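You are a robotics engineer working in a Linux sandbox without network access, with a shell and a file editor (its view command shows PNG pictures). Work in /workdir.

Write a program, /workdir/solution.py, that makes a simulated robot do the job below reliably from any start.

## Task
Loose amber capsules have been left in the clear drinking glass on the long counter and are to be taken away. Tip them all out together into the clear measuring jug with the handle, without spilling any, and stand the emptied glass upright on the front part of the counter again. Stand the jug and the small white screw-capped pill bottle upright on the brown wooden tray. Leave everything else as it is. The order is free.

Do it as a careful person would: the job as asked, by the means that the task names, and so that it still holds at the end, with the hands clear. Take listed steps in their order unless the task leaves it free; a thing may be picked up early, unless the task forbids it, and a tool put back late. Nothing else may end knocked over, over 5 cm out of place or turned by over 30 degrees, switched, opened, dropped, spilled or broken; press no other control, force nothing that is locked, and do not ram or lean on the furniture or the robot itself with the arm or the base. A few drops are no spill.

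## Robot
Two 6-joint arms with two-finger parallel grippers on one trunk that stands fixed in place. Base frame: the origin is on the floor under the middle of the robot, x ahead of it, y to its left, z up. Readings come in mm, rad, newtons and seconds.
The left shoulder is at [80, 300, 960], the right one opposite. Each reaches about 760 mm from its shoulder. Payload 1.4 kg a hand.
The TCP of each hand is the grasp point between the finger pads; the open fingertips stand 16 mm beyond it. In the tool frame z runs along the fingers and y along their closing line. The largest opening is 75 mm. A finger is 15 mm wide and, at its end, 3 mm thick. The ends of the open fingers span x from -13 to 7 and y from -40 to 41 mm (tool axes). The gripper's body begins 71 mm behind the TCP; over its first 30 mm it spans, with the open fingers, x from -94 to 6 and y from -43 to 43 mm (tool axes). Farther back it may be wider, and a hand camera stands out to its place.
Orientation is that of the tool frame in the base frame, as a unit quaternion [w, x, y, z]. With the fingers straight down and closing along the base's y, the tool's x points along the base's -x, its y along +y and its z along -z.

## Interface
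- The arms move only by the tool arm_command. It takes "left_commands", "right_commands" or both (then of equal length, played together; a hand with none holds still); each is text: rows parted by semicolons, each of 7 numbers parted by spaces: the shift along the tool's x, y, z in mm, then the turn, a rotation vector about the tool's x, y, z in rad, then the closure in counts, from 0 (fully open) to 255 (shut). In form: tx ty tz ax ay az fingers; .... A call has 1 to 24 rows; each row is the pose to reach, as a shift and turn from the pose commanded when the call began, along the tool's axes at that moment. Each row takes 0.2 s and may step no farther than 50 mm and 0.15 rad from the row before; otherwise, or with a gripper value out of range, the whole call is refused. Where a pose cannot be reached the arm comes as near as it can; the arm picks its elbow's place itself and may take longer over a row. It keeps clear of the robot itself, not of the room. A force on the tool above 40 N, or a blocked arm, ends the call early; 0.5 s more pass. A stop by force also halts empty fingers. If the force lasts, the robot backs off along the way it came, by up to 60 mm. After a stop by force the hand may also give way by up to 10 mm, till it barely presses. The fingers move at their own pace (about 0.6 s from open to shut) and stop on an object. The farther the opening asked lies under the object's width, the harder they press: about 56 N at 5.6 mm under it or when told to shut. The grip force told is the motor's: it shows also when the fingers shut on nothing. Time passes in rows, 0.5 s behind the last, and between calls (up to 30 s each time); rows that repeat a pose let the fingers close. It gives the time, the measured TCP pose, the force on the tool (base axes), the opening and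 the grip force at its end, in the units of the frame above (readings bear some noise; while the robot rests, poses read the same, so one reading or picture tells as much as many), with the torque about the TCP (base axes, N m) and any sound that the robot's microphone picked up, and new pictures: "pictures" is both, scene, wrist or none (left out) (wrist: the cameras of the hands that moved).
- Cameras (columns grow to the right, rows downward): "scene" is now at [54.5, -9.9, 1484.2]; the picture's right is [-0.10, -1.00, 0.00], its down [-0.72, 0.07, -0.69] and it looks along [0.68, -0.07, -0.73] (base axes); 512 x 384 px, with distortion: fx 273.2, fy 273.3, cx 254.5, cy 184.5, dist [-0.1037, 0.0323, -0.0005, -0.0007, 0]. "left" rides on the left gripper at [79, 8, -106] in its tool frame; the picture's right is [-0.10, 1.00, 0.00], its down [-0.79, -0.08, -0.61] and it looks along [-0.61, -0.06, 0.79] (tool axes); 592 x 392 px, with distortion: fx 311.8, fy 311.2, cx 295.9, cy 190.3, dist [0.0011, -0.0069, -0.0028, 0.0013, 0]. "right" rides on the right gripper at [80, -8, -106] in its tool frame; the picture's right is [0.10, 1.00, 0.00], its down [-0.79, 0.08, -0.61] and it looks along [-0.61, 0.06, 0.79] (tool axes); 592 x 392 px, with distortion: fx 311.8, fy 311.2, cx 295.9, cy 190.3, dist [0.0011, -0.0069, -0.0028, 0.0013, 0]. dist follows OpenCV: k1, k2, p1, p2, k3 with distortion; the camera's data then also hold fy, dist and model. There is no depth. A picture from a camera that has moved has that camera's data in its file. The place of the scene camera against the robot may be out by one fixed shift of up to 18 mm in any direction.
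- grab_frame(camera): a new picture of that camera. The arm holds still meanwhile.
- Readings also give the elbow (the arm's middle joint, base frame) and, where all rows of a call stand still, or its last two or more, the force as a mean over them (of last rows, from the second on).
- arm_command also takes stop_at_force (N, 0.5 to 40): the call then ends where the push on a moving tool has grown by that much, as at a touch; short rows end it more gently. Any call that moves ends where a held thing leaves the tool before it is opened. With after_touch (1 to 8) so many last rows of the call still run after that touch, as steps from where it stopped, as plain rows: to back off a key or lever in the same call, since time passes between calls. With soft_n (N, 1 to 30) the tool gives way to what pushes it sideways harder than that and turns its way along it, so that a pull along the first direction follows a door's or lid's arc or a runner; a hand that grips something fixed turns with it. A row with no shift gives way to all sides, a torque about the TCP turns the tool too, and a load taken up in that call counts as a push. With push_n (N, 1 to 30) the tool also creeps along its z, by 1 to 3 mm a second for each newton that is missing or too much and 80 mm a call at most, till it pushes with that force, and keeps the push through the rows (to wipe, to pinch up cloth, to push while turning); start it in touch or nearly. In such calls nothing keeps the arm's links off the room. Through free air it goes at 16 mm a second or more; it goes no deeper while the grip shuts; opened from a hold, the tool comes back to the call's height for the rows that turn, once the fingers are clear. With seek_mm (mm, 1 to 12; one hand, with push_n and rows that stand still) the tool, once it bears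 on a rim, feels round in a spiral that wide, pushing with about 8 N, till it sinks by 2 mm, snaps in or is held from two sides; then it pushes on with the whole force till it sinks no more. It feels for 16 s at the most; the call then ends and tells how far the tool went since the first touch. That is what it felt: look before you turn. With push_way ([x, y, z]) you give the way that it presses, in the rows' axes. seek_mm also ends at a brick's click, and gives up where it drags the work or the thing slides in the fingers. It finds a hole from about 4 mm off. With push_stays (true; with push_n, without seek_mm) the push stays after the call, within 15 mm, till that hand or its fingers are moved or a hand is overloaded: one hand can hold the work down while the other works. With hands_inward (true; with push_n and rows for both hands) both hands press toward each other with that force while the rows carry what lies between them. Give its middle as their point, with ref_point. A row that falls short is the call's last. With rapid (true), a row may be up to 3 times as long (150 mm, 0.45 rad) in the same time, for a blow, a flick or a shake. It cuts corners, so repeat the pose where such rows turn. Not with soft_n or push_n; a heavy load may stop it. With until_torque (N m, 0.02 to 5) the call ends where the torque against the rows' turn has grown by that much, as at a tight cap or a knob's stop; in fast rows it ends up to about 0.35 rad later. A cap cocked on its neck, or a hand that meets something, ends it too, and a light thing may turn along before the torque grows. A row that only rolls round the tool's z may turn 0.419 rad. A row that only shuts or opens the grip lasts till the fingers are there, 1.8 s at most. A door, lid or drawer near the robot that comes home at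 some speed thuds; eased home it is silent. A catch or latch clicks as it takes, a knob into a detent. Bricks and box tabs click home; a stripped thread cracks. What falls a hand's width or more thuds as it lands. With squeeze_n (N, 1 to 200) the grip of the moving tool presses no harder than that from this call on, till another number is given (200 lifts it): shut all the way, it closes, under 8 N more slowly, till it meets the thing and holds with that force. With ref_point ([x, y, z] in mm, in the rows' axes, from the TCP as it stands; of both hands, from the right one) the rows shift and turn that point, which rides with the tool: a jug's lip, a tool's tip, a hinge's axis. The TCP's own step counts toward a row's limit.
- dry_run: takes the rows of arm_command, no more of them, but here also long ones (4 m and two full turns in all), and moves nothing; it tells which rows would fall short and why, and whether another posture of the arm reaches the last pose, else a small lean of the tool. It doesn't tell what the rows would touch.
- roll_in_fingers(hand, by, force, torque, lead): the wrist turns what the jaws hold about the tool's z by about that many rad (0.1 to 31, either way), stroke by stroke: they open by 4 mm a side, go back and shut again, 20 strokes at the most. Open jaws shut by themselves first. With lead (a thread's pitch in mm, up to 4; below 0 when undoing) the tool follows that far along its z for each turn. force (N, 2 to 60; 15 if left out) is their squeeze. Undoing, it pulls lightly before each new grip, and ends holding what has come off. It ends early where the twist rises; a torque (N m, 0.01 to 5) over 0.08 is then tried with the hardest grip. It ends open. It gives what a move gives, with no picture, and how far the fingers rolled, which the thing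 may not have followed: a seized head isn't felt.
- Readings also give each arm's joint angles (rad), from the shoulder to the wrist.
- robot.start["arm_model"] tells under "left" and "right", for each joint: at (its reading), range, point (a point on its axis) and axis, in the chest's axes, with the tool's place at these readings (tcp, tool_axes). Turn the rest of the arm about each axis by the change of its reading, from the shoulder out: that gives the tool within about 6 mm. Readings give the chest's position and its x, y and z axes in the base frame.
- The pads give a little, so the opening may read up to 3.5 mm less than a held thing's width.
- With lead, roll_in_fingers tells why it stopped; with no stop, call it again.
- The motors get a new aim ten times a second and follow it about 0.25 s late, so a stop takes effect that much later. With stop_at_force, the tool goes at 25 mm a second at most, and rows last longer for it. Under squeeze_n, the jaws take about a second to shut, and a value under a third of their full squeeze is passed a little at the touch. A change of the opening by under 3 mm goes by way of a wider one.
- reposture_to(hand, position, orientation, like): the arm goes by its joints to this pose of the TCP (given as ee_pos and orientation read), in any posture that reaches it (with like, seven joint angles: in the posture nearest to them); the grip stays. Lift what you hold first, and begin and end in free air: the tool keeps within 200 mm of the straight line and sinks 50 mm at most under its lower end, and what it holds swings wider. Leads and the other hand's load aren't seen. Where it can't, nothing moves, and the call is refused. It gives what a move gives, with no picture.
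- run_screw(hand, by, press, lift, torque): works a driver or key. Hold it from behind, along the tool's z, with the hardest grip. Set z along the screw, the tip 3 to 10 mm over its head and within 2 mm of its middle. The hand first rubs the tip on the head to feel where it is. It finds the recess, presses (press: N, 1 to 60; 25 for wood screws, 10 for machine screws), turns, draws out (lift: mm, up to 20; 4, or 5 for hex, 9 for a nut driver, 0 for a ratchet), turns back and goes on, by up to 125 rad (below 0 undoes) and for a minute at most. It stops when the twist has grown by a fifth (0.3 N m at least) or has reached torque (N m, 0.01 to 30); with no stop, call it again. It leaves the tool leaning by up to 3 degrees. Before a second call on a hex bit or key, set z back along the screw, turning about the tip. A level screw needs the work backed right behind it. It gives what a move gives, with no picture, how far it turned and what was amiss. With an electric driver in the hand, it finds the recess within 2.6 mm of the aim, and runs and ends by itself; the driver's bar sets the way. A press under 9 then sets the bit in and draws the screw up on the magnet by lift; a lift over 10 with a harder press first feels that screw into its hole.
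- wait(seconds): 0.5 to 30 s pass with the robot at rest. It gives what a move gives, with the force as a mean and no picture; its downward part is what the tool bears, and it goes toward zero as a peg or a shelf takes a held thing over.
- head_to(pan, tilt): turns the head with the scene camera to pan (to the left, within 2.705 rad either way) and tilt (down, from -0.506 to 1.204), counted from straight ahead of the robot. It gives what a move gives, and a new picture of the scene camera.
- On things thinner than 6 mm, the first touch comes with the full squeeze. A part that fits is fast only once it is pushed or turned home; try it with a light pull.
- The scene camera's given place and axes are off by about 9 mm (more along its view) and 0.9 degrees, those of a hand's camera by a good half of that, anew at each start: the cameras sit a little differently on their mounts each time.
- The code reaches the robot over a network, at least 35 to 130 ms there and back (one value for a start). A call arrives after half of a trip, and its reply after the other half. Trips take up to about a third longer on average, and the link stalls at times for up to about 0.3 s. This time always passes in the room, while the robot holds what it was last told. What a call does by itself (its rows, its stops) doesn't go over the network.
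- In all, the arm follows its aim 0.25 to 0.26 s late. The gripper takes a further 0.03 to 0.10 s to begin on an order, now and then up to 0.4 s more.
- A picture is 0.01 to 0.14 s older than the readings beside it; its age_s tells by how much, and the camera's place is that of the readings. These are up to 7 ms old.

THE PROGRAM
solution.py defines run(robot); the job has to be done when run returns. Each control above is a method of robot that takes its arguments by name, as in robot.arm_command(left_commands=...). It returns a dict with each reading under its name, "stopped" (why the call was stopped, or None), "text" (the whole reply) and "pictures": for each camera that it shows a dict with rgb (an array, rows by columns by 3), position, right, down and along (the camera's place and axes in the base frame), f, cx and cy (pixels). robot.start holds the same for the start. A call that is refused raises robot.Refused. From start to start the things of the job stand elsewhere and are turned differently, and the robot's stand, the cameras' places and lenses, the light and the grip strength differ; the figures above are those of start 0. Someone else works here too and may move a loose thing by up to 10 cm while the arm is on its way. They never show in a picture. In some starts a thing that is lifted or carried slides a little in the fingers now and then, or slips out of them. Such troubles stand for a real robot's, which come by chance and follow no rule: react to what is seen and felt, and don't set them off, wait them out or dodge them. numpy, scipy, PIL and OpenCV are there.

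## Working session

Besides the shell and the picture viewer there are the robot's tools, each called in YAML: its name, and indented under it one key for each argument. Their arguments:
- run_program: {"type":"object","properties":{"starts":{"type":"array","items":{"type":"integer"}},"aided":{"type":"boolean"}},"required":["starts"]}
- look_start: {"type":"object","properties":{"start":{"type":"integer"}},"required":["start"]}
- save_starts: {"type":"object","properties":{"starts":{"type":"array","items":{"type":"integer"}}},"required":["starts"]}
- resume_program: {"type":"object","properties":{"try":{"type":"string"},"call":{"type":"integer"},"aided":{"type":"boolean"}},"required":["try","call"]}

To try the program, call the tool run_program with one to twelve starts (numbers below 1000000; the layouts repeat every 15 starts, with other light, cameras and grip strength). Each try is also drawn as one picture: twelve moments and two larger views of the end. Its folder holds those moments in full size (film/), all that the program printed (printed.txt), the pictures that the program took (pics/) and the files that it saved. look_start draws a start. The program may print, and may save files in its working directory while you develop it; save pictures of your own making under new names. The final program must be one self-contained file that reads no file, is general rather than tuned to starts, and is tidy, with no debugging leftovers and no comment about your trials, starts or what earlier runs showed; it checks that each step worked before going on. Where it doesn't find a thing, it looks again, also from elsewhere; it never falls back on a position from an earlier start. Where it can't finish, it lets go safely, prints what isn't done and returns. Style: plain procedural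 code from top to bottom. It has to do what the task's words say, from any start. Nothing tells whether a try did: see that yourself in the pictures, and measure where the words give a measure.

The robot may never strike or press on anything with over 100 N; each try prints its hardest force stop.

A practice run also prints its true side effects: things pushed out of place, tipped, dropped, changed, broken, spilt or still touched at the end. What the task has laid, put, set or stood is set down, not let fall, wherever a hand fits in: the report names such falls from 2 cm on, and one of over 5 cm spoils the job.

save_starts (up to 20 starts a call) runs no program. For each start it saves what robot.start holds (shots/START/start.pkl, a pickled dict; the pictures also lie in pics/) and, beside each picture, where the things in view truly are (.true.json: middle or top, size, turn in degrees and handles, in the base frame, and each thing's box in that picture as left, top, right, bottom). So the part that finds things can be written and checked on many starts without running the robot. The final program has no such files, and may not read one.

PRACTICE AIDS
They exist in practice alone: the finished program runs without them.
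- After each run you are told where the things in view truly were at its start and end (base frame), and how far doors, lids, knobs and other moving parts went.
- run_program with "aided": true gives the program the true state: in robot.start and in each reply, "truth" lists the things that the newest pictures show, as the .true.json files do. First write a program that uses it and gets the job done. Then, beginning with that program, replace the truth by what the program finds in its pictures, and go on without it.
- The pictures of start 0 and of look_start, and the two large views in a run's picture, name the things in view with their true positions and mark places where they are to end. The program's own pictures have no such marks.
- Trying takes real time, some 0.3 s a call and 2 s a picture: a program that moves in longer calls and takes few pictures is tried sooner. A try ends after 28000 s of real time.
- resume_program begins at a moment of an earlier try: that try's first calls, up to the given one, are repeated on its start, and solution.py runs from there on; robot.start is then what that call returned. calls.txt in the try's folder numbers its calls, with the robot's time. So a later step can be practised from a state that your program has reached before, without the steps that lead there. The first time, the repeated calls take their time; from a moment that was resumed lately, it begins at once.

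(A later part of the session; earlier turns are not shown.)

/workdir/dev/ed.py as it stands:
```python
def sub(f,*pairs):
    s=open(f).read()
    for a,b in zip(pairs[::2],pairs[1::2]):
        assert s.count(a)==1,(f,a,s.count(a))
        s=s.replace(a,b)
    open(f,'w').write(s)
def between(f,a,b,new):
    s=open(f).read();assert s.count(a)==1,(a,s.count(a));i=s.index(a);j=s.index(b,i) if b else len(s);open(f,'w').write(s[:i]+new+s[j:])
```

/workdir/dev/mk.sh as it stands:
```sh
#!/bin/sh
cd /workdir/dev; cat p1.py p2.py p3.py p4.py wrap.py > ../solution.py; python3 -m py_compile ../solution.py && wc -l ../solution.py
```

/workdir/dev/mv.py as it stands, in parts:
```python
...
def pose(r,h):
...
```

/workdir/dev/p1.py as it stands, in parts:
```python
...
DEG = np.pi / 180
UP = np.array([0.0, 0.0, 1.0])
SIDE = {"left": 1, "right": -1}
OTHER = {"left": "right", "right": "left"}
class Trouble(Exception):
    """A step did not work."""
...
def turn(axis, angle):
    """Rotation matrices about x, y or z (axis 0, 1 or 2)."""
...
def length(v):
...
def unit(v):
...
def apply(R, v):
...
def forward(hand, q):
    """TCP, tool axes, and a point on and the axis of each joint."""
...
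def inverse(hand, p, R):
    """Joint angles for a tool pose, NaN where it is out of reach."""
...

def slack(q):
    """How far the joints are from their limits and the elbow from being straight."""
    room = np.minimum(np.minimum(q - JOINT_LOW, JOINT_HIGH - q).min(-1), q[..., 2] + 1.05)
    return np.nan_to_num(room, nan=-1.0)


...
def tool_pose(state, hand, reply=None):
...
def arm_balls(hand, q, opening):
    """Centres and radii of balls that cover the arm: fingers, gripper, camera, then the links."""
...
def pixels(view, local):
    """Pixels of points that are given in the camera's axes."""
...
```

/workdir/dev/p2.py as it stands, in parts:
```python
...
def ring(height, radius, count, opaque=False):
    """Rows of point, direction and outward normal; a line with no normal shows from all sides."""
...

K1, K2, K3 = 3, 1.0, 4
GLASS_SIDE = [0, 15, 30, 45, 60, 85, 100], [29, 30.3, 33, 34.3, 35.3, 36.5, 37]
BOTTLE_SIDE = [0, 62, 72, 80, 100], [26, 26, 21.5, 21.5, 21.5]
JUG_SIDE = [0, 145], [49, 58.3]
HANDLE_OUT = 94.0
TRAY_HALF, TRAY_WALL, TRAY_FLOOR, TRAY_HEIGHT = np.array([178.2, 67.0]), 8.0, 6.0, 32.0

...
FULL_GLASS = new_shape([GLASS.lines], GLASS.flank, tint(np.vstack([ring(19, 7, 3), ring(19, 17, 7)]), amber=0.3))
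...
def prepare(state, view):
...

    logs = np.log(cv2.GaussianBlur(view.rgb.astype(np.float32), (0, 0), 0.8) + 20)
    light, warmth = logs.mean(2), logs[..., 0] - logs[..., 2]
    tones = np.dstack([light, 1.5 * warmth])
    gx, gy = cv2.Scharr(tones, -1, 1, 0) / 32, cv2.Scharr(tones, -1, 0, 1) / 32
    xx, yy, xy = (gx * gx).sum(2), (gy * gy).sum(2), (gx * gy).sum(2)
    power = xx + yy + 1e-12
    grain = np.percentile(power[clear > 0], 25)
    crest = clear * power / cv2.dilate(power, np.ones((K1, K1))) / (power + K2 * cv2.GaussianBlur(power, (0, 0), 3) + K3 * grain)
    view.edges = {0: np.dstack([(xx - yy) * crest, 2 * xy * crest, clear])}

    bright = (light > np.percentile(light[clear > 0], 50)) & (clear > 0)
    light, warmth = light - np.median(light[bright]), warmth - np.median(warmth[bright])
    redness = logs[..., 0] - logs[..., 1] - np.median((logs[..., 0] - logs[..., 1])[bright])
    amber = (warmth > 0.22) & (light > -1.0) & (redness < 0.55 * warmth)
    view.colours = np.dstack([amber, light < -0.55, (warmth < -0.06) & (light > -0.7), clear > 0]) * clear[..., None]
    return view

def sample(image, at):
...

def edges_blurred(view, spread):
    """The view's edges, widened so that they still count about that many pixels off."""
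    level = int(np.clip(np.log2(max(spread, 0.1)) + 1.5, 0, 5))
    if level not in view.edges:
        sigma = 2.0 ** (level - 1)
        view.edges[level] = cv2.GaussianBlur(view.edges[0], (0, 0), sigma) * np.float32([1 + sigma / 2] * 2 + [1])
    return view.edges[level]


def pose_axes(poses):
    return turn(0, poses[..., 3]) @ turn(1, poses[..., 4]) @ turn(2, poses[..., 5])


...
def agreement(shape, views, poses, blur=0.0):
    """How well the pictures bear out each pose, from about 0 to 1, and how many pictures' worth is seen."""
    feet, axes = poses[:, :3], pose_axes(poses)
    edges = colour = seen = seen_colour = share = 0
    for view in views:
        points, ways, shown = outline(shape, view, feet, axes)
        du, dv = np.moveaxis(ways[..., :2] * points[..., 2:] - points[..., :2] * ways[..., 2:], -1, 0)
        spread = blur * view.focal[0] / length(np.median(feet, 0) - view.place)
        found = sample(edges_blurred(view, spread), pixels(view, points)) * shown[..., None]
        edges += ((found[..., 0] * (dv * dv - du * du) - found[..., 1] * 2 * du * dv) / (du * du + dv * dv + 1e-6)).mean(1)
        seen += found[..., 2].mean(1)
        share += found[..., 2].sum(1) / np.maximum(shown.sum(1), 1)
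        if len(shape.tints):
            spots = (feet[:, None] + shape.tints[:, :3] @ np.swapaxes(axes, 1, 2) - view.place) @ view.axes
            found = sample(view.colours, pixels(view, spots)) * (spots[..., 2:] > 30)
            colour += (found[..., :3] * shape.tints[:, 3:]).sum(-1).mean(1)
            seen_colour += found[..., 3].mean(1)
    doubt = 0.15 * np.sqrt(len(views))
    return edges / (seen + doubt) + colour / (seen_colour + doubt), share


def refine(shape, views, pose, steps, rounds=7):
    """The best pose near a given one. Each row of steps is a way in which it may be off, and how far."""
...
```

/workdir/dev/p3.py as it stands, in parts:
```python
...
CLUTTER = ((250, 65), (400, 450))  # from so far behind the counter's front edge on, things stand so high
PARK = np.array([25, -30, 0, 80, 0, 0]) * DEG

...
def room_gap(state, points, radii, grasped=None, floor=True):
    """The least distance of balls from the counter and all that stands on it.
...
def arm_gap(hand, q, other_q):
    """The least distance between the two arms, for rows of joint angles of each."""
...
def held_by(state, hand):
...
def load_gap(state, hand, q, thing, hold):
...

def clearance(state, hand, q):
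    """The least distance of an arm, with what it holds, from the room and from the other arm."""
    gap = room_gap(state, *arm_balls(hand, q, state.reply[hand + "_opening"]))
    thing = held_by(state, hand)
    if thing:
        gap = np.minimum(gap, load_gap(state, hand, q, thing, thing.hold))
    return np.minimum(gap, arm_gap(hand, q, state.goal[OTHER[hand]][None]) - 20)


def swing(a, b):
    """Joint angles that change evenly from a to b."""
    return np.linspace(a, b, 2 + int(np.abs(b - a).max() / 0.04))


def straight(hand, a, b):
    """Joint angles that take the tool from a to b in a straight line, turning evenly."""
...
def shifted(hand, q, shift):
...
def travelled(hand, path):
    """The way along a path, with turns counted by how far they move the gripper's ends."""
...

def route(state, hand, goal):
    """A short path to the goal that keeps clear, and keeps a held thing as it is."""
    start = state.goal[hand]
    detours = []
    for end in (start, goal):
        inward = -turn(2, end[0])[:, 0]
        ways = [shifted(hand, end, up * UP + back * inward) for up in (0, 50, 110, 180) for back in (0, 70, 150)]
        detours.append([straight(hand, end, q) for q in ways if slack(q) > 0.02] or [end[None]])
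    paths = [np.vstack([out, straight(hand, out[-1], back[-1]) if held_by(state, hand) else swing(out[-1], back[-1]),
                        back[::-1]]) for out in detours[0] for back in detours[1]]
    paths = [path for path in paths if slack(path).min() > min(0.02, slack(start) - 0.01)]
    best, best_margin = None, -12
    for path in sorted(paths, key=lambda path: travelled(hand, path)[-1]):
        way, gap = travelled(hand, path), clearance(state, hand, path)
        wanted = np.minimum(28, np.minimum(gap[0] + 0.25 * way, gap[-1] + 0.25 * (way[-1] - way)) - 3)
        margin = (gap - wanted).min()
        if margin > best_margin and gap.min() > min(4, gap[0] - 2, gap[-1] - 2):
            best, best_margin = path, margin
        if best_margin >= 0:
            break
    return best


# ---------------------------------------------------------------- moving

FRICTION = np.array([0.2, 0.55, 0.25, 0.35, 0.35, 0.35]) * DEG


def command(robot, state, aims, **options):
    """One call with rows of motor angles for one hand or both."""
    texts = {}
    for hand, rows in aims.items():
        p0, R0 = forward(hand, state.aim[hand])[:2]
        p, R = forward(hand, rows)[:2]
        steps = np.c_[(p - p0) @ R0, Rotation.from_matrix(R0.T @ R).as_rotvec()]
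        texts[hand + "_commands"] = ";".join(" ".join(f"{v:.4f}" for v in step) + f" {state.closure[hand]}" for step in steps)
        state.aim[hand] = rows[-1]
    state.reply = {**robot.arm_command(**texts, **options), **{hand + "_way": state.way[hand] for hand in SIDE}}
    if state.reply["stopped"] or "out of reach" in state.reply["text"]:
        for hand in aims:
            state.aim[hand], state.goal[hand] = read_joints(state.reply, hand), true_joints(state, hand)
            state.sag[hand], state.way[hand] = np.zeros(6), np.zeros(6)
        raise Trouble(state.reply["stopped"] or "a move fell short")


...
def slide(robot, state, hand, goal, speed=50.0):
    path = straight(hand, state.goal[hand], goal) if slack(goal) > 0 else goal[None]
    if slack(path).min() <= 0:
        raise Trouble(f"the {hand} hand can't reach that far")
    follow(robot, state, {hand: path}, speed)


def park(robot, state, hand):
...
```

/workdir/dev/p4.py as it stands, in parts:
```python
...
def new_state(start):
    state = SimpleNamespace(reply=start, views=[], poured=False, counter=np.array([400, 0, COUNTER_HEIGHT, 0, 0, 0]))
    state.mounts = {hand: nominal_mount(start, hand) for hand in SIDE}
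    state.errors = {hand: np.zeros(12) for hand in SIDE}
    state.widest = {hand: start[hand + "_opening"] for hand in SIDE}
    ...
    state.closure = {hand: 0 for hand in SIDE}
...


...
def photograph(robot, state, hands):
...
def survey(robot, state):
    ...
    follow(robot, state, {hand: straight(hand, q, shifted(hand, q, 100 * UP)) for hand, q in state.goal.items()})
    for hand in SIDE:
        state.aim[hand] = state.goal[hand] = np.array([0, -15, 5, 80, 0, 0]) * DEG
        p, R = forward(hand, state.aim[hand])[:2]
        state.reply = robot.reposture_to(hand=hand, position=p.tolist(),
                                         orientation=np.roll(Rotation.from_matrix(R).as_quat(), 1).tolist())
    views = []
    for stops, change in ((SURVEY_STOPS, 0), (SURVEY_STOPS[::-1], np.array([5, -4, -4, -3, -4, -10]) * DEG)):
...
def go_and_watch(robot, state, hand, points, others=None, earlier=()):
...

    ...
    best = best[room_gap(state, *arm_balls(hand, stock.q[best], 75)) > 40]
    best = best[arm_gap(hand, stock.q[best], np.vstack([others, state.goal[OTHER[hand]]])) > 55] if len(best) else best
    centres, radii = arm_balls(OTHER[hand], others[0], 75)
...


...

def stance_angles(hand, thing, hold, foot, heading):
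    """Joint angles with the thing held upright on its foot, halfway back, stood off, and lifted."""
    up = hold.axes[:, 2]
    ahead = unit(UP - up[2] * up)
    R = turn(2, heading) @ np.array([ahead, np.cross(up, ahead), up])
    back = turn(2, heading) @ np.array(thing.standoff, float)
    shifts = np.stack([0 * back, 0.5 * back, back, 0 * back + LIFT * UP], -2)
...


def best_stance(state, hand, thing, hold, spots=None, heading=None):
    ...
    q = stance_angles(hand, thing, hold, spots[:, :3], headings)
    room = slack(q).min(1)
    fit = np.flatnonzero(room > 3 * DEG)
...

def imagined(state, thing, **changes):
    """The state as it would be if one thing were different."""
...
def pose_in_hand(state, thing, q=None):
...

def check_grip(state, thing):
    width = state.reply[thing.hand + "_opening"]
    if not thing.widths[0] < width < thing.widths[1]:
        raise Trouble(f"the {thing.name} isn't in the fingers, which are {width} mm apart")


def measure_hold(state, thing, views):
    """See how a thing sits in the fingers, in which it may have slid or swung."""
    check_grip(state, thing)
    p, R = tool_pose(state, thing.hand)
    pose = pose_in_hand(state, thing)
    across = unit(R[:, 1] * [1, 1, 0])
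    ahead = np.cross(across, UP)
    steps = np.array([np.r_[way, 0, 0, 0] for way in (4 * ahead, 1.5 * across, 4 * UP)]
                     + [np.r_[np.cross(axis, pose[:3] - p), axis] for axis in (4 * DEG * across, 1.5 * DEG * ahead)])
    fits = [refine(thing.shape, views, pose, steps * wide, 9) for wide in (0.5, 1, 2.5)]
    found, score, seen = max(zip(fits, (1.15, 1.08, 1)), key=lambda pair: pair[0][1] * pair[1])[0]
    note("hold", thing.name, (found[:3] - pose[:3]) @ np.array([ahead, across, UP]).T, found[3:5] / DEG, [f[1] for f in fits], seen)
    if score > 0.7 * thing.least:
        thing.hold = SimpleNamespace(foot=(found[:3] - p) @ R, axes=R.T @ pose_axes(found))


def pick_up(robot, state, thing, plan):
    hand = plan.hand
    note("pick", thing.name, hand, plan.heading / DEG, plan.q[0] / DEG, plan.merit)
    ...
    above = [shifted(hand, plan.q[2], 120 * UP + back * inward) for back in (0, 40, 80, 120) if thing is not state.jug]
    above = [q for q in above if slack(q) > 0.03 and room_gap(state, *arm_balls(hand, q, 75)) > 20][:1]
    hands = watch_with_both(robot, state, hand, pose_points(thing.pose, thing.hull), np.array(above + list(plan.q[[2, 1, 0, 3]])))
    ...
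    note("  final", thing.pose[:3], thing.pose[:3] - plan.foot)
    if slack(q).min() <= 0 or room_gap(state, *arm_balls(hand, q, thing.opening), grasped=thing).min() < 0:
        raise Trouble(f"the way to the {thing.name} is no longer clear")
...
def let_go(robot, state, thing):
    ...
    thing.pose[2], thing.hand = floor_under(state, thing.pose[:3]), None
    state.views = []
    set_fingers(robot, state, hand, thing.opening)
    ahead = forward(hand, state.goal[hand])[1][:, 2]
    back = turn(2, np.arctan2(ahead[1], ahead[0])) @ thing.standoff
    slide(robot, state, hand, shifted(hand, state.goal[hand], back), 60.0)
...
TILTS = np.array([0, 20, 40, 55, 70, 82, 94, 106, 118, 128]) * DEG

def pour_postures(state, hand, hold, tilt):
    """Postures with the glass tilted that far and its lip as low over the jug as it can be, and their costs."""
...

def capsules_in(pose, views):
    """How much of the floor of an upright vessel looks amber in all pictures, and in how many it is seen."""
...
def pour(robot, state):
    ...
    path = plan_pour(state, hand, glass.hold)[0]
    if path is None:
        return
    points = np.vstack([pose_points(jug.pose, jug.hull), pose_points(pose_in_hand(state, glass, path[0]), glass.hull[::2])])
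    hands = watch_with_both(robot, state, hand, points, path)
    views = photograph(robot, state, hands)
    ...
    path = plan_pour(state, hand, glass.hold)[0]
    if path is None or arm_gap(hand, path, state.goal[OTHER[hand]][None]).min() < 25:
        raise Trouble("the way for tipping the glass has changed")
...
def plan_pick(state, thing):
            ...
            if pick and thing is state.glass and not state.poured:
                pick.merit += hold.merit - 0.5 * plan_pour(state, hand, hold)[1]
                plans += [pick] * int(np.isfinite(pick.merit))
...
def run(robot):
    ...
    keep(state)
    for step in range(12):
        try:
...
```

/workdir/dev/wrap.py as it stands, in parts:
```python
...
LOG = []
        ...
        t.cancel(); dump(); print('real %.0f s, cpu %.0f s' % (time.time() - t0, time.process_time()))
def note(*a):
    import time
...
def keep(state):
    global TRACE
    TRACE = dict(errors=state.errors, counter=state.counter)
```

View /workdir/tmp/m.png

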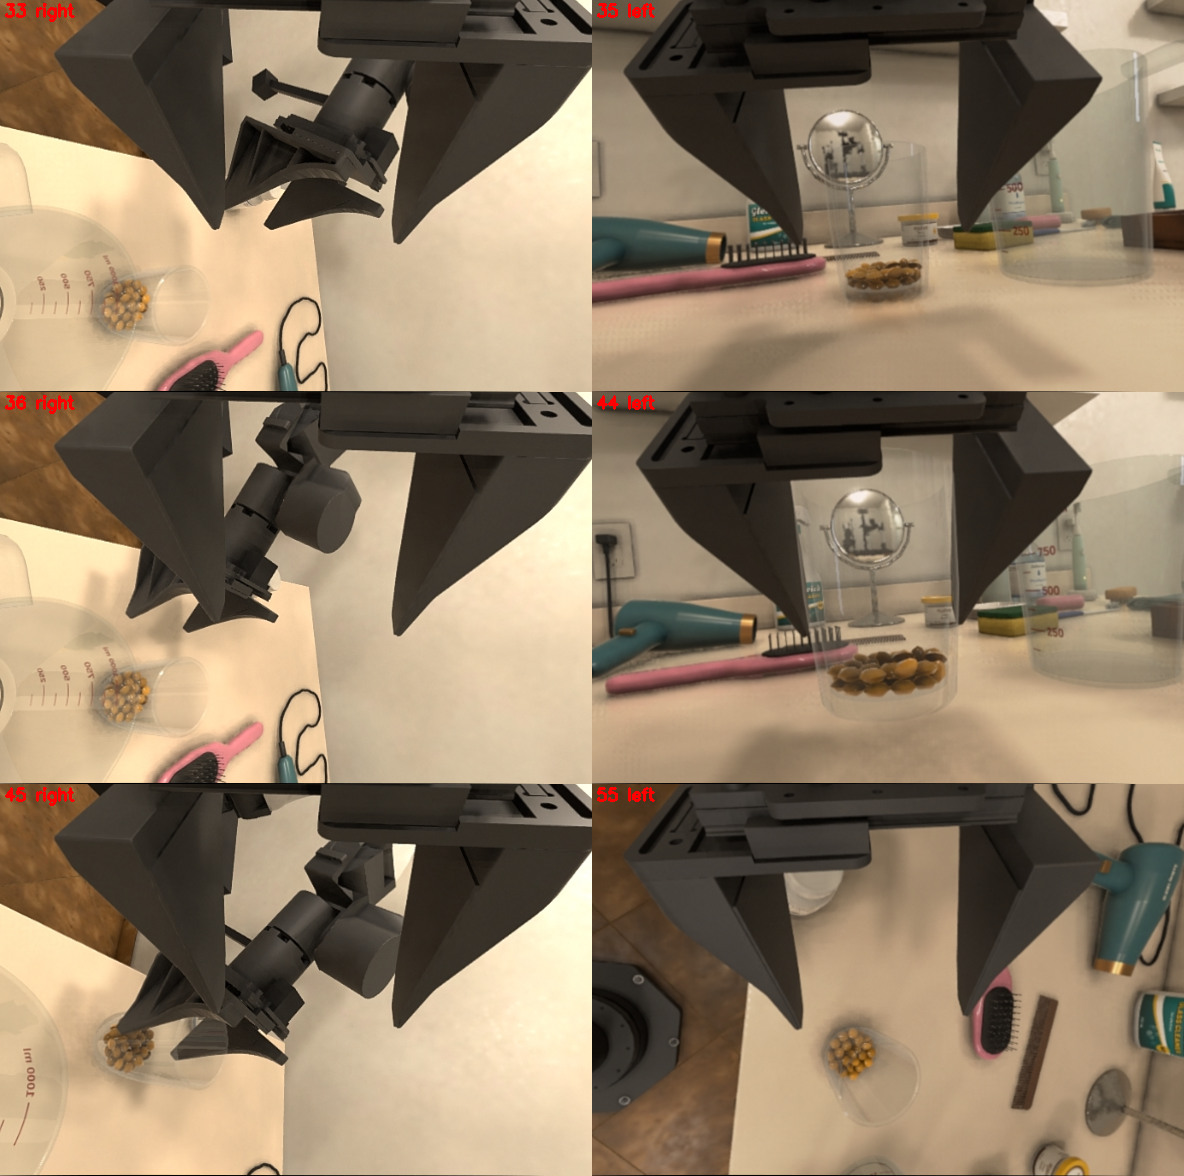

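```bash
cd /workdir/dev; cp p1.py p1.bak; cp p2.py p2.bak; cp p3.py p3.bak; cp p4.py p4.bak; python3 - <<'E'
from ed import *
sub('p1.py','''def slack(q):
    """How far the joints are from their limits and the elbow from being straight."""
''','''def slack(state, hand, q):
    """How far the motors are from their limits and the elbow from being straight."""
    q = q - state.errors[hand][:6]
''')
between('p2.py','def edges_blurred','def pose_axes','''def edges_at(view, at, spread):
    """The view's edges at some pixels, widened so that they still count about that many pixels off."""
    sigma = int(2 ** np.floor(np.clip(np.log2(spread + 1e-3) + 0.5, -1, 4)))
    if sigma not in view.edges:
        blurred = cv2.GaussianBlur(view.edges[0], (0, 0), sigma)
        view.edges[sigma] = blurred[::sigma, ::sigma] * np.float32([1 + sigma / 2, 1 + sigma / 2, 1])
    return sample(view.edges[sigma], at / max(sigma, 1))


''')
sub('p2.py','sample(edges_blurred(view, spread), pixels(view, points))','edges_at(view, pixels(view, points), spread)',
 'K1, K2, K3 = 3, 1.0, 4\n','',
 "    crest = clear * power / cv2.dilate(power, np.ones((K1, K1))) / (power + K2 * cv2.GaussianBlur(power, (0, 0), 3) + K3 * grain)\n",
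 "    crest = clear * power / cv2.dilate(power, None) / (power + cv2.GaussianBlur(power, (0, 0), 3) + 4 * grain)\n",
 '8.0, 6.0, 32.0','8.0, 7.0, 32.0')
between('p3.py','def clearance','def swing','''def clearance(state, hand, q):
    """The least distances of an arm, with what it holds, from the room and from the other arm."""
    gap = room_gap(state, *arm_balls(hand, q, state.reply[hand + "_opening"]))
    thing = held_by(state, hand)
    if thing:
        gap = np.minimum(gap, load_gap(state, hand, q, thing, thing.hold))
    return np.c_[gap, arm_gap(hand, q, state.goal[OTHER[hand]][None]) - ARMS_APART]


''')
between('p3.py','def route','# ---------------------------------------------------------------- moving','''def route(state, hand, goal):
    """A short path to the goal that keeps clear, and keeps a held thing as it is."""
    start = state.goal[hand]
    if clearance(state, hand, goal[None]).min() < 0:
        return None
    detours = []
    for end in (start, goal):
        inward = -turn(2, end[0])[:, 0]
        ways = [shifted(hand, end, up * UP + back * inward) for up in (0, 50, 110, 180) for back in (0, 70, 150)]
        detours.append([straight(hand, end, q) for q in ways if slack(state, hand, q) > 0.02] or [end[None]])
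    paths = [np.vstack([out, straight(hand, out[-1], back[-1]) if held_by(state, hand) else swing(out[-1], back[-1]),
                        back[::-1]]) for out in detours[0] for back in detours[1]]
    least_slack = min(0.02, slack(state, hand, start) - 0.01)
    paths = [path for path in paths if slack(state, hand, path).min() > least_slack]
    best, best_margin = None, -12
    for path in sorted(paths, key=lambda path: travelled(hand, path)[-1]):
        way, gap = travelled(hand, path)[:, None], clearance(state, hand, path)
        wanted = np.minimum(28, np.minimum(gap[0] + 0.25 * way, gap[-1] + 0.25 * (way[-1] - way)) - 3)
        margin = (gap - wanted).min()
        if margin > best_margin and (gap > np.minimum(4, np.minimum(gap[0], gap[-1]) - 2)).all():
            best, best_margin = path, margin
        if best_margin >= 0:
            break
    return best


''')
sub('p3.py','PARK = np.array','ARMS_APART = 35.0\nPARK = np.array',
 'if slack(goal) > 0 else goal[None]\n    if slack(path).min() <= 0:','if slack(state, hand, goal) > 0 else goal[None]\n    if slack(state, hand, path).min() <= 0:',
 '''        raise Trouble(state.reply["stopped"] or "a move fell short")''','''        state.views = []
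        for thing in (state.glass, state.jug, state.bottle, state.tray):
            thing.sure = False
        raise Trouble(state.reply["stopped"] or "a move fell short")''')
sub('p4.py','room = slack(q).min(1)','room = slack(state, hand, q).min(1)',
 'if slack(q) > 0.03 and','if slack(state, hand, q) > 0.03 and',
 'if slack(q).min() <= 0 or room_gap','if slack(state, hand, q).min() <= 0 or room_gap',
 'state.goal[OTHER[hand]]])) > 55]','state.goal[OTHER[hand]]])) > ARMS_APART + 30]',
 '''    up = hold.axes[:, 2]
    ahead = unit(UP - up[2] * up)
    R = turn(2, heading) @ np.array([ahead, np.cross(up, ahead), up])
''','''    R = turn(2, heading) @ bearings(hold)
''','''def stance_angles(''','''def bearings(hold):
    """The directions ahead, left and up of a held thing, in the tool's axes."""
    up = hold.axes[:, 2]
    ahead = unit(UP - up[2] * up)
    return np.array([ahead, np.cross(up, ahead), up])


def stance_angles(''','poured=False, counter','poured=False, pours=0, caution=1.0,\n                            counter')
between('p4.py','def pour_postures','def capsules_in','''def pour_postures(state, hand, hold, tilt, caution):
    """Postures with the glass tilted that far and its lip as low over the jug as it can be, and their costs."""
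    flowing = tilt > 75 * DEG
    # The capsules must leave over the side of the glass that is turned away from the gripper.
    sides = np.linspace(-1, 1, 19) * (57 - 4 * caution if flowing else 110)
    towards, side = [a.ravel() * DEG for a in np.meshgrid(np.arange(0, 360, 5), sides)]
    R = turn(2, towards) @ turn(1, tilt) @ turn(2, -side) @ bearings(hold)
    lip = hold.foot + turn(2, side) @ [GLASS_SIDE[1][-1], 0, GLASS_SIDE[0][-1]] @ bearings(hold)
    short = np.interp(tilt, [60 * DEG, 90 * DEG, 125 * DEG], [28, 20, 10])
    p = state.jug.pose[:3] + JUG_SIDE[0][-1] * UP - short * turn(2, towards)[..., 0] - apply(R, lip)
    scene = imagined(state, state.glass, hand=hand)
    waiting, postures, costs = np.arange(len(p)), [], []
    for height in (16, 23, 31, 40, 52) if flowing else 100 * np.cos(tilt) + np.array([20, 38, 60]):
        q = inverse(hand, p[waiting] + height * UP, R[waiting])
        room = slack(state, hand, q) - (2 + 2 * caution) * DEG
        waiting, q, room = waiting[room > 0], q[room > 0], room[room > 0]
        if len(q):
            gap = np.minimum(room_gap(scene, *arm_balls(hand, q, 72)), load_gap(scene, hand, q, state.glass, hold))
            clear = gap > np.interp(tilt, [40 * DEG, 82 * DEG], [28, 10]) + caution
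            postures += list(q[clear])
            costs += list(height / 150 * flowing + np.maximum(0, 0.3 - room[clear] / (25 * DEG)))
            waiting = waiting[~clear]
    return np.array(postures).reshape(-1, 6), np.array(costs)


def plan_pour(state, hand, hold, caution=0.0):
    """One posture for each tilt, chosen so that the arm moves smoothly through them."""
    paths = total = None
    for tilt in TILTS[::-1]:
        q, cost = pour_postures(state, hand, hold, tilt, caution)
        if not len(q):
            return None, np.inf
        if paths is None:
            paths, total = q[:, None], cost
            continue
        steps = cdist(paths[:, 0] * [2, 2, 2, 1, 1, 1], q * [2, 2, 2, 1, 1, 1])
        totals = total[:, None] + 2 * steps ** 2 + 100 * (steps > 0.75)
        paths, total = np.concatenate([q[:, None], paths[totals.argmin(0)]], 1), totals.min(0) + cost
    total += 0.3 * length(q[:, 4:])
    return (paths[total.argmin()], total.min()) if total.min() < 100 else (None, np.inf)


''')
sub('p4.py','plan_pour(state, hand, hold)[1]','plan_pour(state, hand, hold, state.caution)[1]',
'''    if path is None:
        return
    points''','''    if path is None:
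        state.caution += 0.5
        return
    points''','[None]).min() < 25:','[None]).min() < ARMS_APART:')
E
cat > t24.py <<'E'
from t16 import *
S=scene(4);S.bottle.pose[:2]=[460,560];S.tray.pose[:2]=[570,-420];S.counter[0]=450
for hold,ca in ((S.glass.holds[0],0),(S.glass.holds[0],1),(S.glass.holds[2],1)):
  print('caution',ca)
  for x in range(420,680,40):
    out=[]
    for y in range(-120,281,50):
        S.jug.pose=np.array([x,y,860,0,0,np.pi]);t=time.time()
        p,c=plan_pour(S,'left',hold,ca);out.append('%5.1f'%c)
    print(x,*out,'%.2fs'%(time.time()-t))
S.counter[0]=421
for xy in ([577,27],[520,50]):
  S.jug.pose=np.array([*xy,860,0,0,189*DEG])
  print([len(pour_postures(S,'left',S.glass.holds[0],tilt,0)[0]) for tilt in TILTS])
  p,c=plan_pour(S,'left',S.glass.holds[0])
  if p is not None:
    S.glass.hand,S.glass.hold='left',S.glass.holds[0]
    for q in p:
        P,R=forward('left',q)[:2];h=S.glass.hold;ax=R@h.axes;pts=P+R@h.foot+ring(100,37,72)[:,:3]@ax.T
        print(q/DEG,pts[pts[:,2].argmin()]-S.jug.pose[:3]-[0,0,145])
    S.glass.hand=None
E
timeout 500 python3 t24.py
```

```text
caution 0
420   2.7   2.5   2.4   2.4   2.4   2.4   2.4   2.4   2.4 0.61s
460   2.9   2.7   2.6   2.5   2.4   2.4   2.4   2.4   2.4 0.60s
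500   inf   2.8   2.6   2.5   2.5   2.4   2.4   2.4   2.4 0.51s
540   inf   3.5   2.9   2.7   2.6   2.5   2.5   2.5   2.4 0.47s
580   inf   inf   3.5   3.0   2.8   2.7   2.6   2.6   2.5 0.50s
620   inf   inf   inf   inf   3.3   3.0   2.9   2.8   2.8 0.42s
660   inf   inf   inf   inf   inf   inf   inf   3.3   3.2 0.33s
caution 1
420   2.9   2.7   2.6   2.5   2.5   2.5   2.5   2.5   2.5 0.60s
460   2.9   2.7   2.6   2.6   2.5   2.5   2.5   2.5   2.5 0.60s
500   inf   3.1   2.8   2.6   2.6   2.5   2.5   2.5   2.5 0.55s
540   inf   inf   3.0   2.9   2.7   2.7   2.6   2.5   2.5 0.52s
580   inf   inf   inf   3.0   2.8   2.7   2.7   2.6   2.6 0.42s
620   inf   inf   inf   inf   3.4   2.9   2.8   2.8   2.8 0.30s
660   inf   inf   inf   inf   inf   inf   inf   3.7   3.5 0.23s
caution 1
420   inf   3.0   3.0   2.8   2.8   2.8   2.8   2.8   2.8 0.44s
460   inf   3.2   3.1   2.9   2.9   2.9   2.8   2.8   2.8 0.43s
500   inf   inf   3.3   3.1   3.0   2.9   2.9   2.9   2.8 0.42s
540   inf   inf   inf   inf   3.2   3.1   3.0   3.0   3.0 0.56s
580   inf   inf   inf   inf   3.8   3.3   3.1   3.1   3.1 0.50s
620   inf   inf   inf   inf   inf   inf   inf   inf   3.4 0.37s
660   inf   inf   inf   inf   inf   inf   inf   inf   inf 0.02s
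[317, 214, 166, 198, 241, 86, 84, 62, 35, 12]
[-33.57  33.94 -35.92  32.99  -1.23   0.74] [ 13.49 -84.01 138.  ]
[-32.55  28.72 -35.43  45.63  -5.15 -18.43] [-22.53 -16.65 131.97]
[-29.63  33.83 -40.43  50.   -15.92 -34.03] [-20.99 -18.55  96.61]
[-26.09  37.31 -43.26  52.01 -28.21 -42.  ] [-20.99 -18.55  77.36]
[-22.44  40.54 -42.81  50.38 -40.59 -49.91] [-18.95 -16.84  54.21]
[-22.34  43.51 -42.01  49.14 -37.96 -68.04] [-13.9  -17.23  16.  ]
[-20.98  44.44 -42.68  47.01 -40.06 -85.2 ] [ -9.8  -16.12  16.  ]
[-18.48  46.56 -44.21  46.27 -47.46 -96.73] [ -7.69 -13.43  16.02]
[ -16.     46.55  -41.39   40.49  -55.76 -109.36] [ -3.09 -11.64  23.01]
[ -13.64   50.14  -43.74   36.99  -67.95 -113.44] [-3.25 -9.51 31.01]
[411, 355, 284, 293, 315, 154, 139, 111, 76, 41]
[-22.77  13.46  -6.73  24.39   4.75  -2.86] [ 62.81  47.96 138.  ]
[-25.86  12.01  -6.49  26.26  15.82  13.71] [  7.59  26.95 131.97]
[-28.44  13.89  -6.55  29.64  23.27  31.06] [ 3.8  27.77 96.61]
[-31.94  15.62  -4.45  25.94  34.57  41.49] [ 3.8  27.77 77.37]
[-32.58  19.83  -9.94  32.84  33.57  58.82] [ 7.25 24.29 54.21]
[-34.05  24.58 -11.55  35.56  35.62  71.47] [ 7.97 20.65 16.  ]
[-36.57  27.58 -15.71  38.59  41.71  82.64] [ 7.58 17.27 16.  ]
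[-39.34  29.82 -17.06  38.29  49.28  93.47] [ 6.59 14.   16.02]
[-41.81  32.22 -18.61  38.78  56.06 107.97] [ 7.88  9.05 16.  ]
[-44.49  36.06 -22.8   40.36  68.63 107.7 ] [ 5.91  8.07 31.  ]
```

```bash
cd /workdir/dev; python3 - <<'E'
from ed import *
between('p4.py','def measure_hold','def pick_up','''def measure_hold(state, thing, views):
    """See how a thing sits in the fingers, in which it may have slid or swung."""
    check_grip(state, thing)
    p, R = tool_pose(state, thing.hand)
    pose = pose_in_hand(state, thing)
    across = unit(R[:, 1] * [1, 1, 0])
    ahead = np.cross(across, UP)
    swings = [2.5 * DEG * across] + [1.5 * DEG * ahead] * (thing is state.jug)
    steps = np.array([np.r_[2 * ahead, 0, 0, 0], np.r_[3 * UP, 0, 0, 0]]
                     + [np.r_[np.cross(axis, pose[:3] - p), axis] for axis in swings])
    fits = [refine(thing.shape, views, pose - [0, 0, slid, 0, 0, 0], steps, 8) for slid in (0, 9, 18, 27)]
    found, score, seen = max(fits, key=lambda fit: fit[1] * (1 - length(fit[0][:3] - pose[:3]) / 150))
    note("hold", thing.name, (found[:3] - pose[:3]) @ np.array([ahead, across, UP]).T, found[3:5] / DEG, [f[1] for f in fits], seen)
    if score > 0.7 * thing.least:
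        thing.hold = SimpleNamespace(foot=(found[:3] - p) @ R, axes=R.T @ pose_axes(found))


''')
sub('p4.py','''    check_grip(state, thing)
    slide(robot, state, hand, q[3], 40.0)
    note("  width", state.reply[hand + "_opening"], state.reply[hand + "_grasp_force"])
    check_grip(state, thing)
''','''    check_grip(state, thing)
    note("  closed", thing.name, len(photograph(robot, state, [hand])))
    slide(robot, state, hand, q[3], 40.0)
    note("  width", state.reply[hand + "_opening"], state.reply[hand + "_grasp_force"])
    measure_hold(state, thing, photograph(robot, state, hands))
''','''    for hand in SIDE:
        park(robot, state, hand)
''','''    for hand in SIDE:
        try:
            park(robot, state, hand)
        except (Trouble, robot.Refused) as trouble:
            print(trouble)
''','for step in range(12):','for step in range(9):')
sub('wrap.py','''def note(*a):''','''HOLDS = []
_measure_hold = measure_hold
def measure_hold(state, thing, views):
    before = thing.hold
    _measure_hold(state, thing, views)
    HOLDS.append(dict(call=len(LOG), name=thing.name, hand=thing.hand, full=thing.shape is FULL_GLASS, before=vars(before), after=vars(thing.hold), n=len(views)))
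def note(*a):''','counter=state.counter)','counter=state.counter, holds=HOLDS)')
E
timeout 300 python3 t21.py | tail -15; ./mk.sh
```

```text
0 G l hd37 pitch31 m-3.6 @[540. 190.] J r hd54 pitch37 m14.4 @[562.  37.] -> [ 520. -422.] B l hd-7 pitch38 m14.5 @[452. 252.] 2.8s
1 G l hd-13 pitch31 m-2.3 @[487. 202.] J r hd31 pitch46 m14.7 @[499.  79.] -> [ 453. -294.] B l hd8 pitch38 m14.3 @[561. 463.] 3.4s
2 G l hd-10 pitch31 m-2.5 @[591. 209.] J r hd24 pitch28 m12.0 @[602.  70.] -> [ 586. -334.] B l hd-7 pitch31 m13.8 @[621. 325.] 1.9s
3 G l hd-10 pitch31 m-2.4 @[592. 204.] J r hd34 pitch37 m13.8 @[552.  38.] -> [ 584. -155.] B l hd14 pitch38 m-1.0 @[620. 440.] 2.5s
4 G l hd-13 pitch31 m-2.4 @[589. 173.] J r hd33 pitch37 m13.8 @[569.  32.] -> [ 570. -393.] B l hd11 pitch31 m13.4 @[446. 377.] 2.2s
5 G l hd-11 pitch31 m-2.3 @[544. 208.] J r hd36 pitch37 m14.4 @[537.  50.] -> [ 467. -345.] B l hd13 pitch31 m14.3 @[546. 409.] 2.5s
6 G l hd-12 pitch31 m-2.3 @[560. 193.] J r hd14 pitch46 m13.6 @[517.  10.] -> [ 563. -416.] B l hd4 pitch38 m-0.6 @[547. 338.] 2.9s
7 G l hd-21 pitch31 m-2.3 @[487. 139.] J r hd14 pitch46 m14.5 @[523.   8.] -> [ 476. -324.] B l hd17 pitch31 m14.4 @[431. 411.] 4.3s
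8 G l hd-8 pitch31 m-2.3 @[511. 233.] J r hd31 pitch37 m14.6 @[512.  90.] -> [ 501. -365.] B l hd19 pitch38 m14.5 @[538. 467.] 3.8s
9 G l hd-7 pitch31 m-2.3 @[507. 245.] J r hd53 pitch37 m14.3 @[500. 107.] -> [ 497. -400.] B l hd12 pitch31 m14.3 @[539. 404.] 3.4s
10 G l hd-10 pitch31 m-2.4 @[619. 200.] J r hd3 pitch37 m12.9 @[570.  25.] -> [ 624. -203.] B l hd12 pitch31 m14.5 @[597. 413.] 2.0s
11 G l hd-15 pitch31 m-2.3 @[426. 201.] J r hd41 pitch46 m15.0 @[461.  54.] -> [ 464. -307.] B l hd7 pitch38 m14.5 @[458. 346.] 4.8s
12 G l hd-23 pitch31 m-2.5 @[529.  98.] J r hd58 pitch46 m13.4 @[532. -51.] -> [ 528. -469.] B l hd13 pitch38 m-1.3 @[513. 402.] 3.3s
13 G l hd-7 pitch31 m-2.3 @[563. 240.] J r hd58 pitch37 m14.1 @[527.  61.] -> [ 469. -361.] B l hd12 pitch31 m14.5 @[557. 404.] 3.0s
14 G l hd-6 pitch31 m-2.6 @[560. 249.] J r hd52 pitch37 m14.1 @[597.  34.] -> [ 498. -297.] B l hd16 pitch38 m14.5 @[464. 419.] 1.9s
1377 ../solution.py
```

run_program:
  starts: [0,3,4,5,7,8]
  aided: true

```text
start 0: the program ran to its end; ended at 322 s after 153 calls; force stops 0; side effects: none; picture: runs/008_start0/film.png
truly, at the start (base frame, mm): tooth glass middle [540.0, 190.0, 910.0], turned -90.0 degrees; measuring jug middle [557.0, 21.0, 932.0], turned -107.0 degrees; counter front top [540.0, 90.0, 860.0], turned -90.0 degrees; wooden tray middle [503.0, -324.0, 877.0], turned -80.0 degrees; pill bottle middle [452.0, 252.0, 908.0], turned -124.0 degrees; lid middle [452.0, 252.0, 950.0], turned -124.0 degrees; hairbrush middle [711.0, 320.0, 880.0], turned -85.0 degrees; right counter door middle [440.0, -315.0, 477.0], turned to 0.0 degrees (shut 0.0, open 100.0); face cloth middle [740.0, -367.0, 871.0]; counter top drawer middle [650.0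, 90.0, 698.0], slid to 0.0 (shut 0.0, open 430.0)
truly, at the end (base frame, mm): tooth glass middle [481.0, 162.0, 910.0], turned -84.0 degrees; measuring jug middle [491.0, -333.0, 940.0], turned -172.0 degrees; counter front top [540.0, 90.0, 860.0], turned -90.0 degrees; wooden tray middle [503.0, -324.0, 877.0], turned -80.0 degrees; pill bottle middle [483.0, -197.0, 916.0], turned -148.0 degrees; lid middle [483.0, -197.0, 958.0], turned -148.0 degrees
truly, parts that move: right counter door turns from 0 (shut) to 100 (open) degrees: 0 at the start, 0 to 0 on the way, 0 at the end; counter top drawer slides from 0 (shut) to 430 (open) mm: 0 at the start, 0 to 0 on the way, 0 at the end; hair dryer switch slides from 0 (shut) to 14 (open) mm: -0 at the start, -0 to -0 on the way, -0 at the end; counter middle drawer slides from 0 (shut) to 430 (open) mm: 0 at the start, 0 to 0 on the way, 0 at the end
All done.
real 726 s, cpu 104 s

start 3: the program ran to its end; ended at 390 s after 179 calls; force stops 0; side effects: none; picture: runs/008_start3/film.png
truly, at the start (base frame, mm): tooth glass middle [592.0, 204.0, 910.0], turned -149.0 degrees; measuring jug middle [535.0, 34.0, 932.0], turned -167.0 degrees; counter front top [590.0, 140.0, 860.0], turned -90.0 degrees; wooden tray middle [589.0, -255.0, 877.0], turned -87.0 degrees; pill bottle middle [620.0, 440.0, 908.0], turned -30.0 degrees; lid middle [620.0, 440.0, 950.0], turned -30.0 degrees; hairbrush middle [761.0, 370.0, 880.0], turned -85.0 degrees; counter top drawer middle [700.0, 140.0, 698.0], slid to 0.0 (shut 0.0, open 430.0); face cloth middle [790.0, -317.0, 871.0]; right counter door middle [490.0, -265.0, 477.0], turned to 0.0 degrees (shut 0.0, open 100.0)
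truly, at the end (base frame, mm): tooth glass middle [567.0, 218.0, 910.0], turned -146.0 degrees; measuring jug middle [576.0, -154.0, 940.0], turned 178.0 degrees; counter front top [590.0, 140.0, 860.0], turned -90.0 degrees; wooden tray middle [589.0, -255.0, 877.0], turned -87.0 degrees; pill bottle middle [598.0, -335.0, 916.0], turned -109.0 degrees; lid middle [598.0, -335.0, 958.0], turned -109.0 degrees
truly, parts that move: counter top drawer slides from 0 (shut) to 430 (open) mm: 0 at the start, 0 to 0 on the way, 0 at the end; right counter door turns from 0 (shut) to 100 (open) degrees: 0 at the start, 0 to 0 on the way, 0 at the end
All done.
real 865 s, cpu 111 s

start 4: the program ran to its end; ended at 533 s after 274 calls; force stops 0; side effects: fish oil tipped; fish oil/cap is still touched; picture: runs/008_start4/film.png
truly, at the start (base frame, mm): tooth glass middle [589.0, 173.0, 910.0], turned -149.0 degrees; measuring jug middle [552.0, 29.0, 932.0], turned -171.0 degrees; wooden tray middle [567.0, -293.0, 877.0], turned 92.0 degrees; pill bottle middle [446.0, 377.0, 908.0], turned -138.0 degrees; lid middle [446.0, 377.0, 950.0], turned -138.0 degrees; face cloth middle [740.0, -367.0, 871.0]; hairbrush middle [711.0, 320.0, 880.0], turned -85.0 degrees; right counter door middle [440.0, -315.0, 477.0], turned to 0.0 degrees (shut 0.0, open 100.0); toothbrush middle [805.0, -195.0, 868.0], turned -84.0 degrees; sponge middle [750.0, -30.0, 876.0]; counter top drawer middle [650.0, 90.0, 698.0], slid to 0.0 (shut 0.0, open 430.0)
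truly, at the end (base frame, mm): tooth glass middle [519.0, 213.0, 910.0], turned -151.0 degrees; measuring jug middle [556.0, -199.0, 940.0], turned 179.0 degrees; counter front top [540.0, 90.0, 860.0], turned -90.0 degrees; wooden tray middle [567.0, -293.0, 877.0], turned 92.0 degrees; pill bottle middle [196.0, 379.0, 1097.0], turned -123.0 degrees; lid middle [221.0, 387.0, 1129.0], turned -123.0 degrees
truly, parts that move: right counter door turns from 0 (shut) to 100 (open) degrees: 0 at the start, 0 to 0 on the way, 0 at the end; counter top drawer slides from 0 (shut) to 430 (open) mm: 0 at the start, 0 to 0 on the way, 0 at the end; hair dryer switch slides from 0 (shut) to 14 (open) mm: -0 at the start, -0 to -0 on the way, -0 at the end; counter middle drawer slides from 0 (shut) to 430 (open) mm: 0 at the start, 0 to 0 on the way, 0 at the end; make-up mirror glass turns from -60 (shut) to 60 (open) degrees: -0 at the start, -0 to -0 on the way, -0 at the end
Trying again: stopped in row 2 (left hand): the arm was blocked; the commanded pose is now the measured one
Trying again: the left hand doesn't get to its place
Trying again: stopped in row 2 (left hand): the arm was blocked; the commanded pose is now the measured one
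Trying again: stopped in row 2 (left hand): the arm was blocked; the commanded pose is now the measured one
Trying again: stopped in row 2 (left hand): the arm was blocked; the commanded pose is now the measured one
Trying again: stopped in row 2 (left hand): the arm was blocked; the commanded pose is now the measured one
Trying again: stopped in row 2 (left hand): the arm was blocked; the commanded pose is now the measured one
real 1197 s, cpu 139 s

start 5: the program ran to its end; ended at 545 s after 251 calls; force stops 0; side effects: none; picture: runs/008_start5/film.png
truly, at the start (base frame, mm): tooth glass middle [544.0, 208.0, 910.0], turned -145.0 degrees; measuring jug middle [554.0, 49.0, 932.0], turned -5.0 degrees; wooden tray middle [470.0, -305.0, 877.0], turned 85.0 degrees; pill bottle middle [546.0, 409.0, 908.0], turned -61.0 degrees; lid middle [546.0, 409.0, 950.0], turned -61.0 degrees; hairbrush middle [711.0, 320.0, 880.0], turned -85.0 degrees; counter top drawer middle [650.0, 90.0, 698.0], slid to 0.0 (shut 0.0, open 430.0); comb middle [815.0, 210.0, 862.0], turned -98.0 degrees; right counter door middle [440.0, -315.0, 477.0], turned to 0.0 degrees (shut 0.0, open 100.0); face cloth middle [740.0, -367.0, 871.0]
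truly, at the end (base frame, mm): tooth glass middle [520.0, 257.0, 910.0], turned -140.0 degrees; measuring jug middle [473.0, -215.0, 956.0], turned -20.0 degrees; counter front top [540.0, 90.0, 860.0], turned -90.0 degrees; wooden tray middle [450.0, -302.0, 877.0], turned 85.0 degrees; pill bottle middle [546.0, 409.0, 908.0], turned -61.0 degrees; lid middle [546.0, 409.0, 950.0], turned -61.0 degrees
truly, parts that move: counter top drawer slides from 0 (shut) to 430 (open) mm: 0 at the start, 0 to 0 on the way, 0 at the end; right counter door turns from 0 (shut) to 100 (open) degrees: 0 at the start, 0 to 0 on the way, 0 at the end; hair dryer switch slides from 0 (shut) to 14 (open) mm: -0 at the start, -0 to -0 on the way, -0 at the end
Trying again: a move fell short
Trying again: the right hand doesn't get to its place
Trying again: the right hand doesn't get to its place
Trying again: the right hand doesn't get to its place
Trying again: the jug isn't seen where it was
Trying again: the jug isn't seen standing upright
Trying again: the jug isn't seen standing upright
Trying again: the jug isn't seen standing upright
real 1106 s, cpu 175 s

start 7: the program ran to its end; ended at 513 s after 228 calls; force stops 0; side effects: none; picture: runs/008_start7/film.png
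truly, at the start (base frame, mm): tooth glass middle [487.0, 139.0, 910.0], turned -3.0 degrees; measuring jug middle [506.0, 11.0, 932.0], turned 171.0 degrees; wooden tray middle [470.0, -305.0, 877.0], turned -74.0 degrees; pill bottle middle [431.0, 411.0, 908.0], turned 3.0 degrees; lid middle [431.0, 411.0, 950.0], turned 3.0 degrees; hairbrush middle [661.0, 320.0, 880.0], turned -85.0 degrees; counter top drawer middle [600.0, 90.0, 698.0], slid to 0.0 (shut 0.0, open 430.0); comb middle [765.0, 210.0, 862.0], turned -98.0 degrees; face cloth middle [690.0, -367.0, 871.0]; right counter door middle [390.0, -315.0, 477.0], turned to 0.0 degrees (shut 0.0, open 100.0); hair dryer switch middle [789.0, 486.0, 907.0], slid to -0.0 (shut 0.0, open 14.0); sponge middle [700.0, -30.0, 876.0]
truly, at the end (base frame, mm): tooth glass middle [440.0, 177.0, 910.0], turned 0.0 degrees; measuring jug middle [480.0, -349.0, 940.0], turned 155.0 degrees; counter front top [490.0, 90.0, 860.0], turned -90.0 degrees; wooden tray middle [470.0, -305.0, 877.0], turned -74.0 degrees; pill bottle middle [439.0, -203.0, 916.0], turned -65.0 degrees; lid middle [439.0, -203.0, 958.0], turned -65.0 degrees
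truly, parts that move: counter top drawer slides from 0 (shut) to 430 (open) mm: 0 at the start, 0 to 0 on the way, 0 at the end; right counter door turns from 0 (shut) to 100 (open) degrees: 0 at the start, 0 to 0 on the way, 0 at the end; hair dryer switch slides from 0 (shut) to 14 (open) mm: -0 at the start, -0 to -0 on the way, -0 at the end; counter middle drawer slides from 0 (shut) to 430 (open) mm: 0 at the start, 0 to 0 on the way, 0 at the end; left counter door turns from 0 (shut) to 100 (open) degrees: 0 at the start, 0 to 0 on the way, 0 at the end
Trying again: the jug isn't seen standing upright
Trying again: the jug isn't seen standing upright
Trying again: the jug isn't seen where it was
All done.
real 1048 s, cpu 157 s

start 8: the program ran to its end; ended at 372 s after 171 calls; force stops 0; side effects: none; picture: runs/008_start8/film.png
truly, at the start (base frame, mm): tooth glass middle [511.0, 233.0, 910.0], turned 161.0 degrees; measuring jug middle [495.0, 88.0, 932.0], turned -172.0 degrees; wooden tray middle [492.0, -265.0, 877.0], turned -85.0 degrees; pill bottle middle [538.0, 467.0, 908.0], turned -13.0 degrees; lid middle [538.0, 467.0, 950.0], turned -13.0 degrees; hairbrush middle [711.0, 370.0, 880.0], turned -85.0 degrees; counter top drawer middle [650.0, 140.0, 698.0], slid to 0.0 (shut 0.0, open 430.0); right counter door middle [440.0, -265.0, 477.0], turned to 0.0 degrees (shut 0.0, open 100.0); face cloth middle [740.0, -317.0, 871.0]
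truly, at the end (base frame, mm): tooth glass middle [520.0, 293.0, 910.0], turned 165.0 degrees; measuring jug middle [499.0, -361.0, 940.0], turned 141.0 degrees; counter front top [540.0, 140.0, 860.0], turned -90.0 degrees; wooden tray middle [492.0, -265.0, 877.0], turned -85.0 degrees; pill bottle middle [485.0, -161.0, 916.0], turned -80.0 degrees; lid middle [485.0, -161.0, 958.0], turned -80.0 degrees
truly, parts that move: counter top drawer slides from 0 (shut) to 430 (open) mm: 0 at the start, 0 to 0 on the way, 0 at the end; right counter door turns from 0 (shut) to 100 (open) degrees: 0 at the start, 0 to 0 on the way, 0 at the end; hair dryer switch slides from 0 (shut) to 14 (open) mm: -0 at the start, -0 to -0 on the way, -0 at the end
Trying again: the tray isn't seen where it was
All done.
real 844 s, cpu 109 s
```

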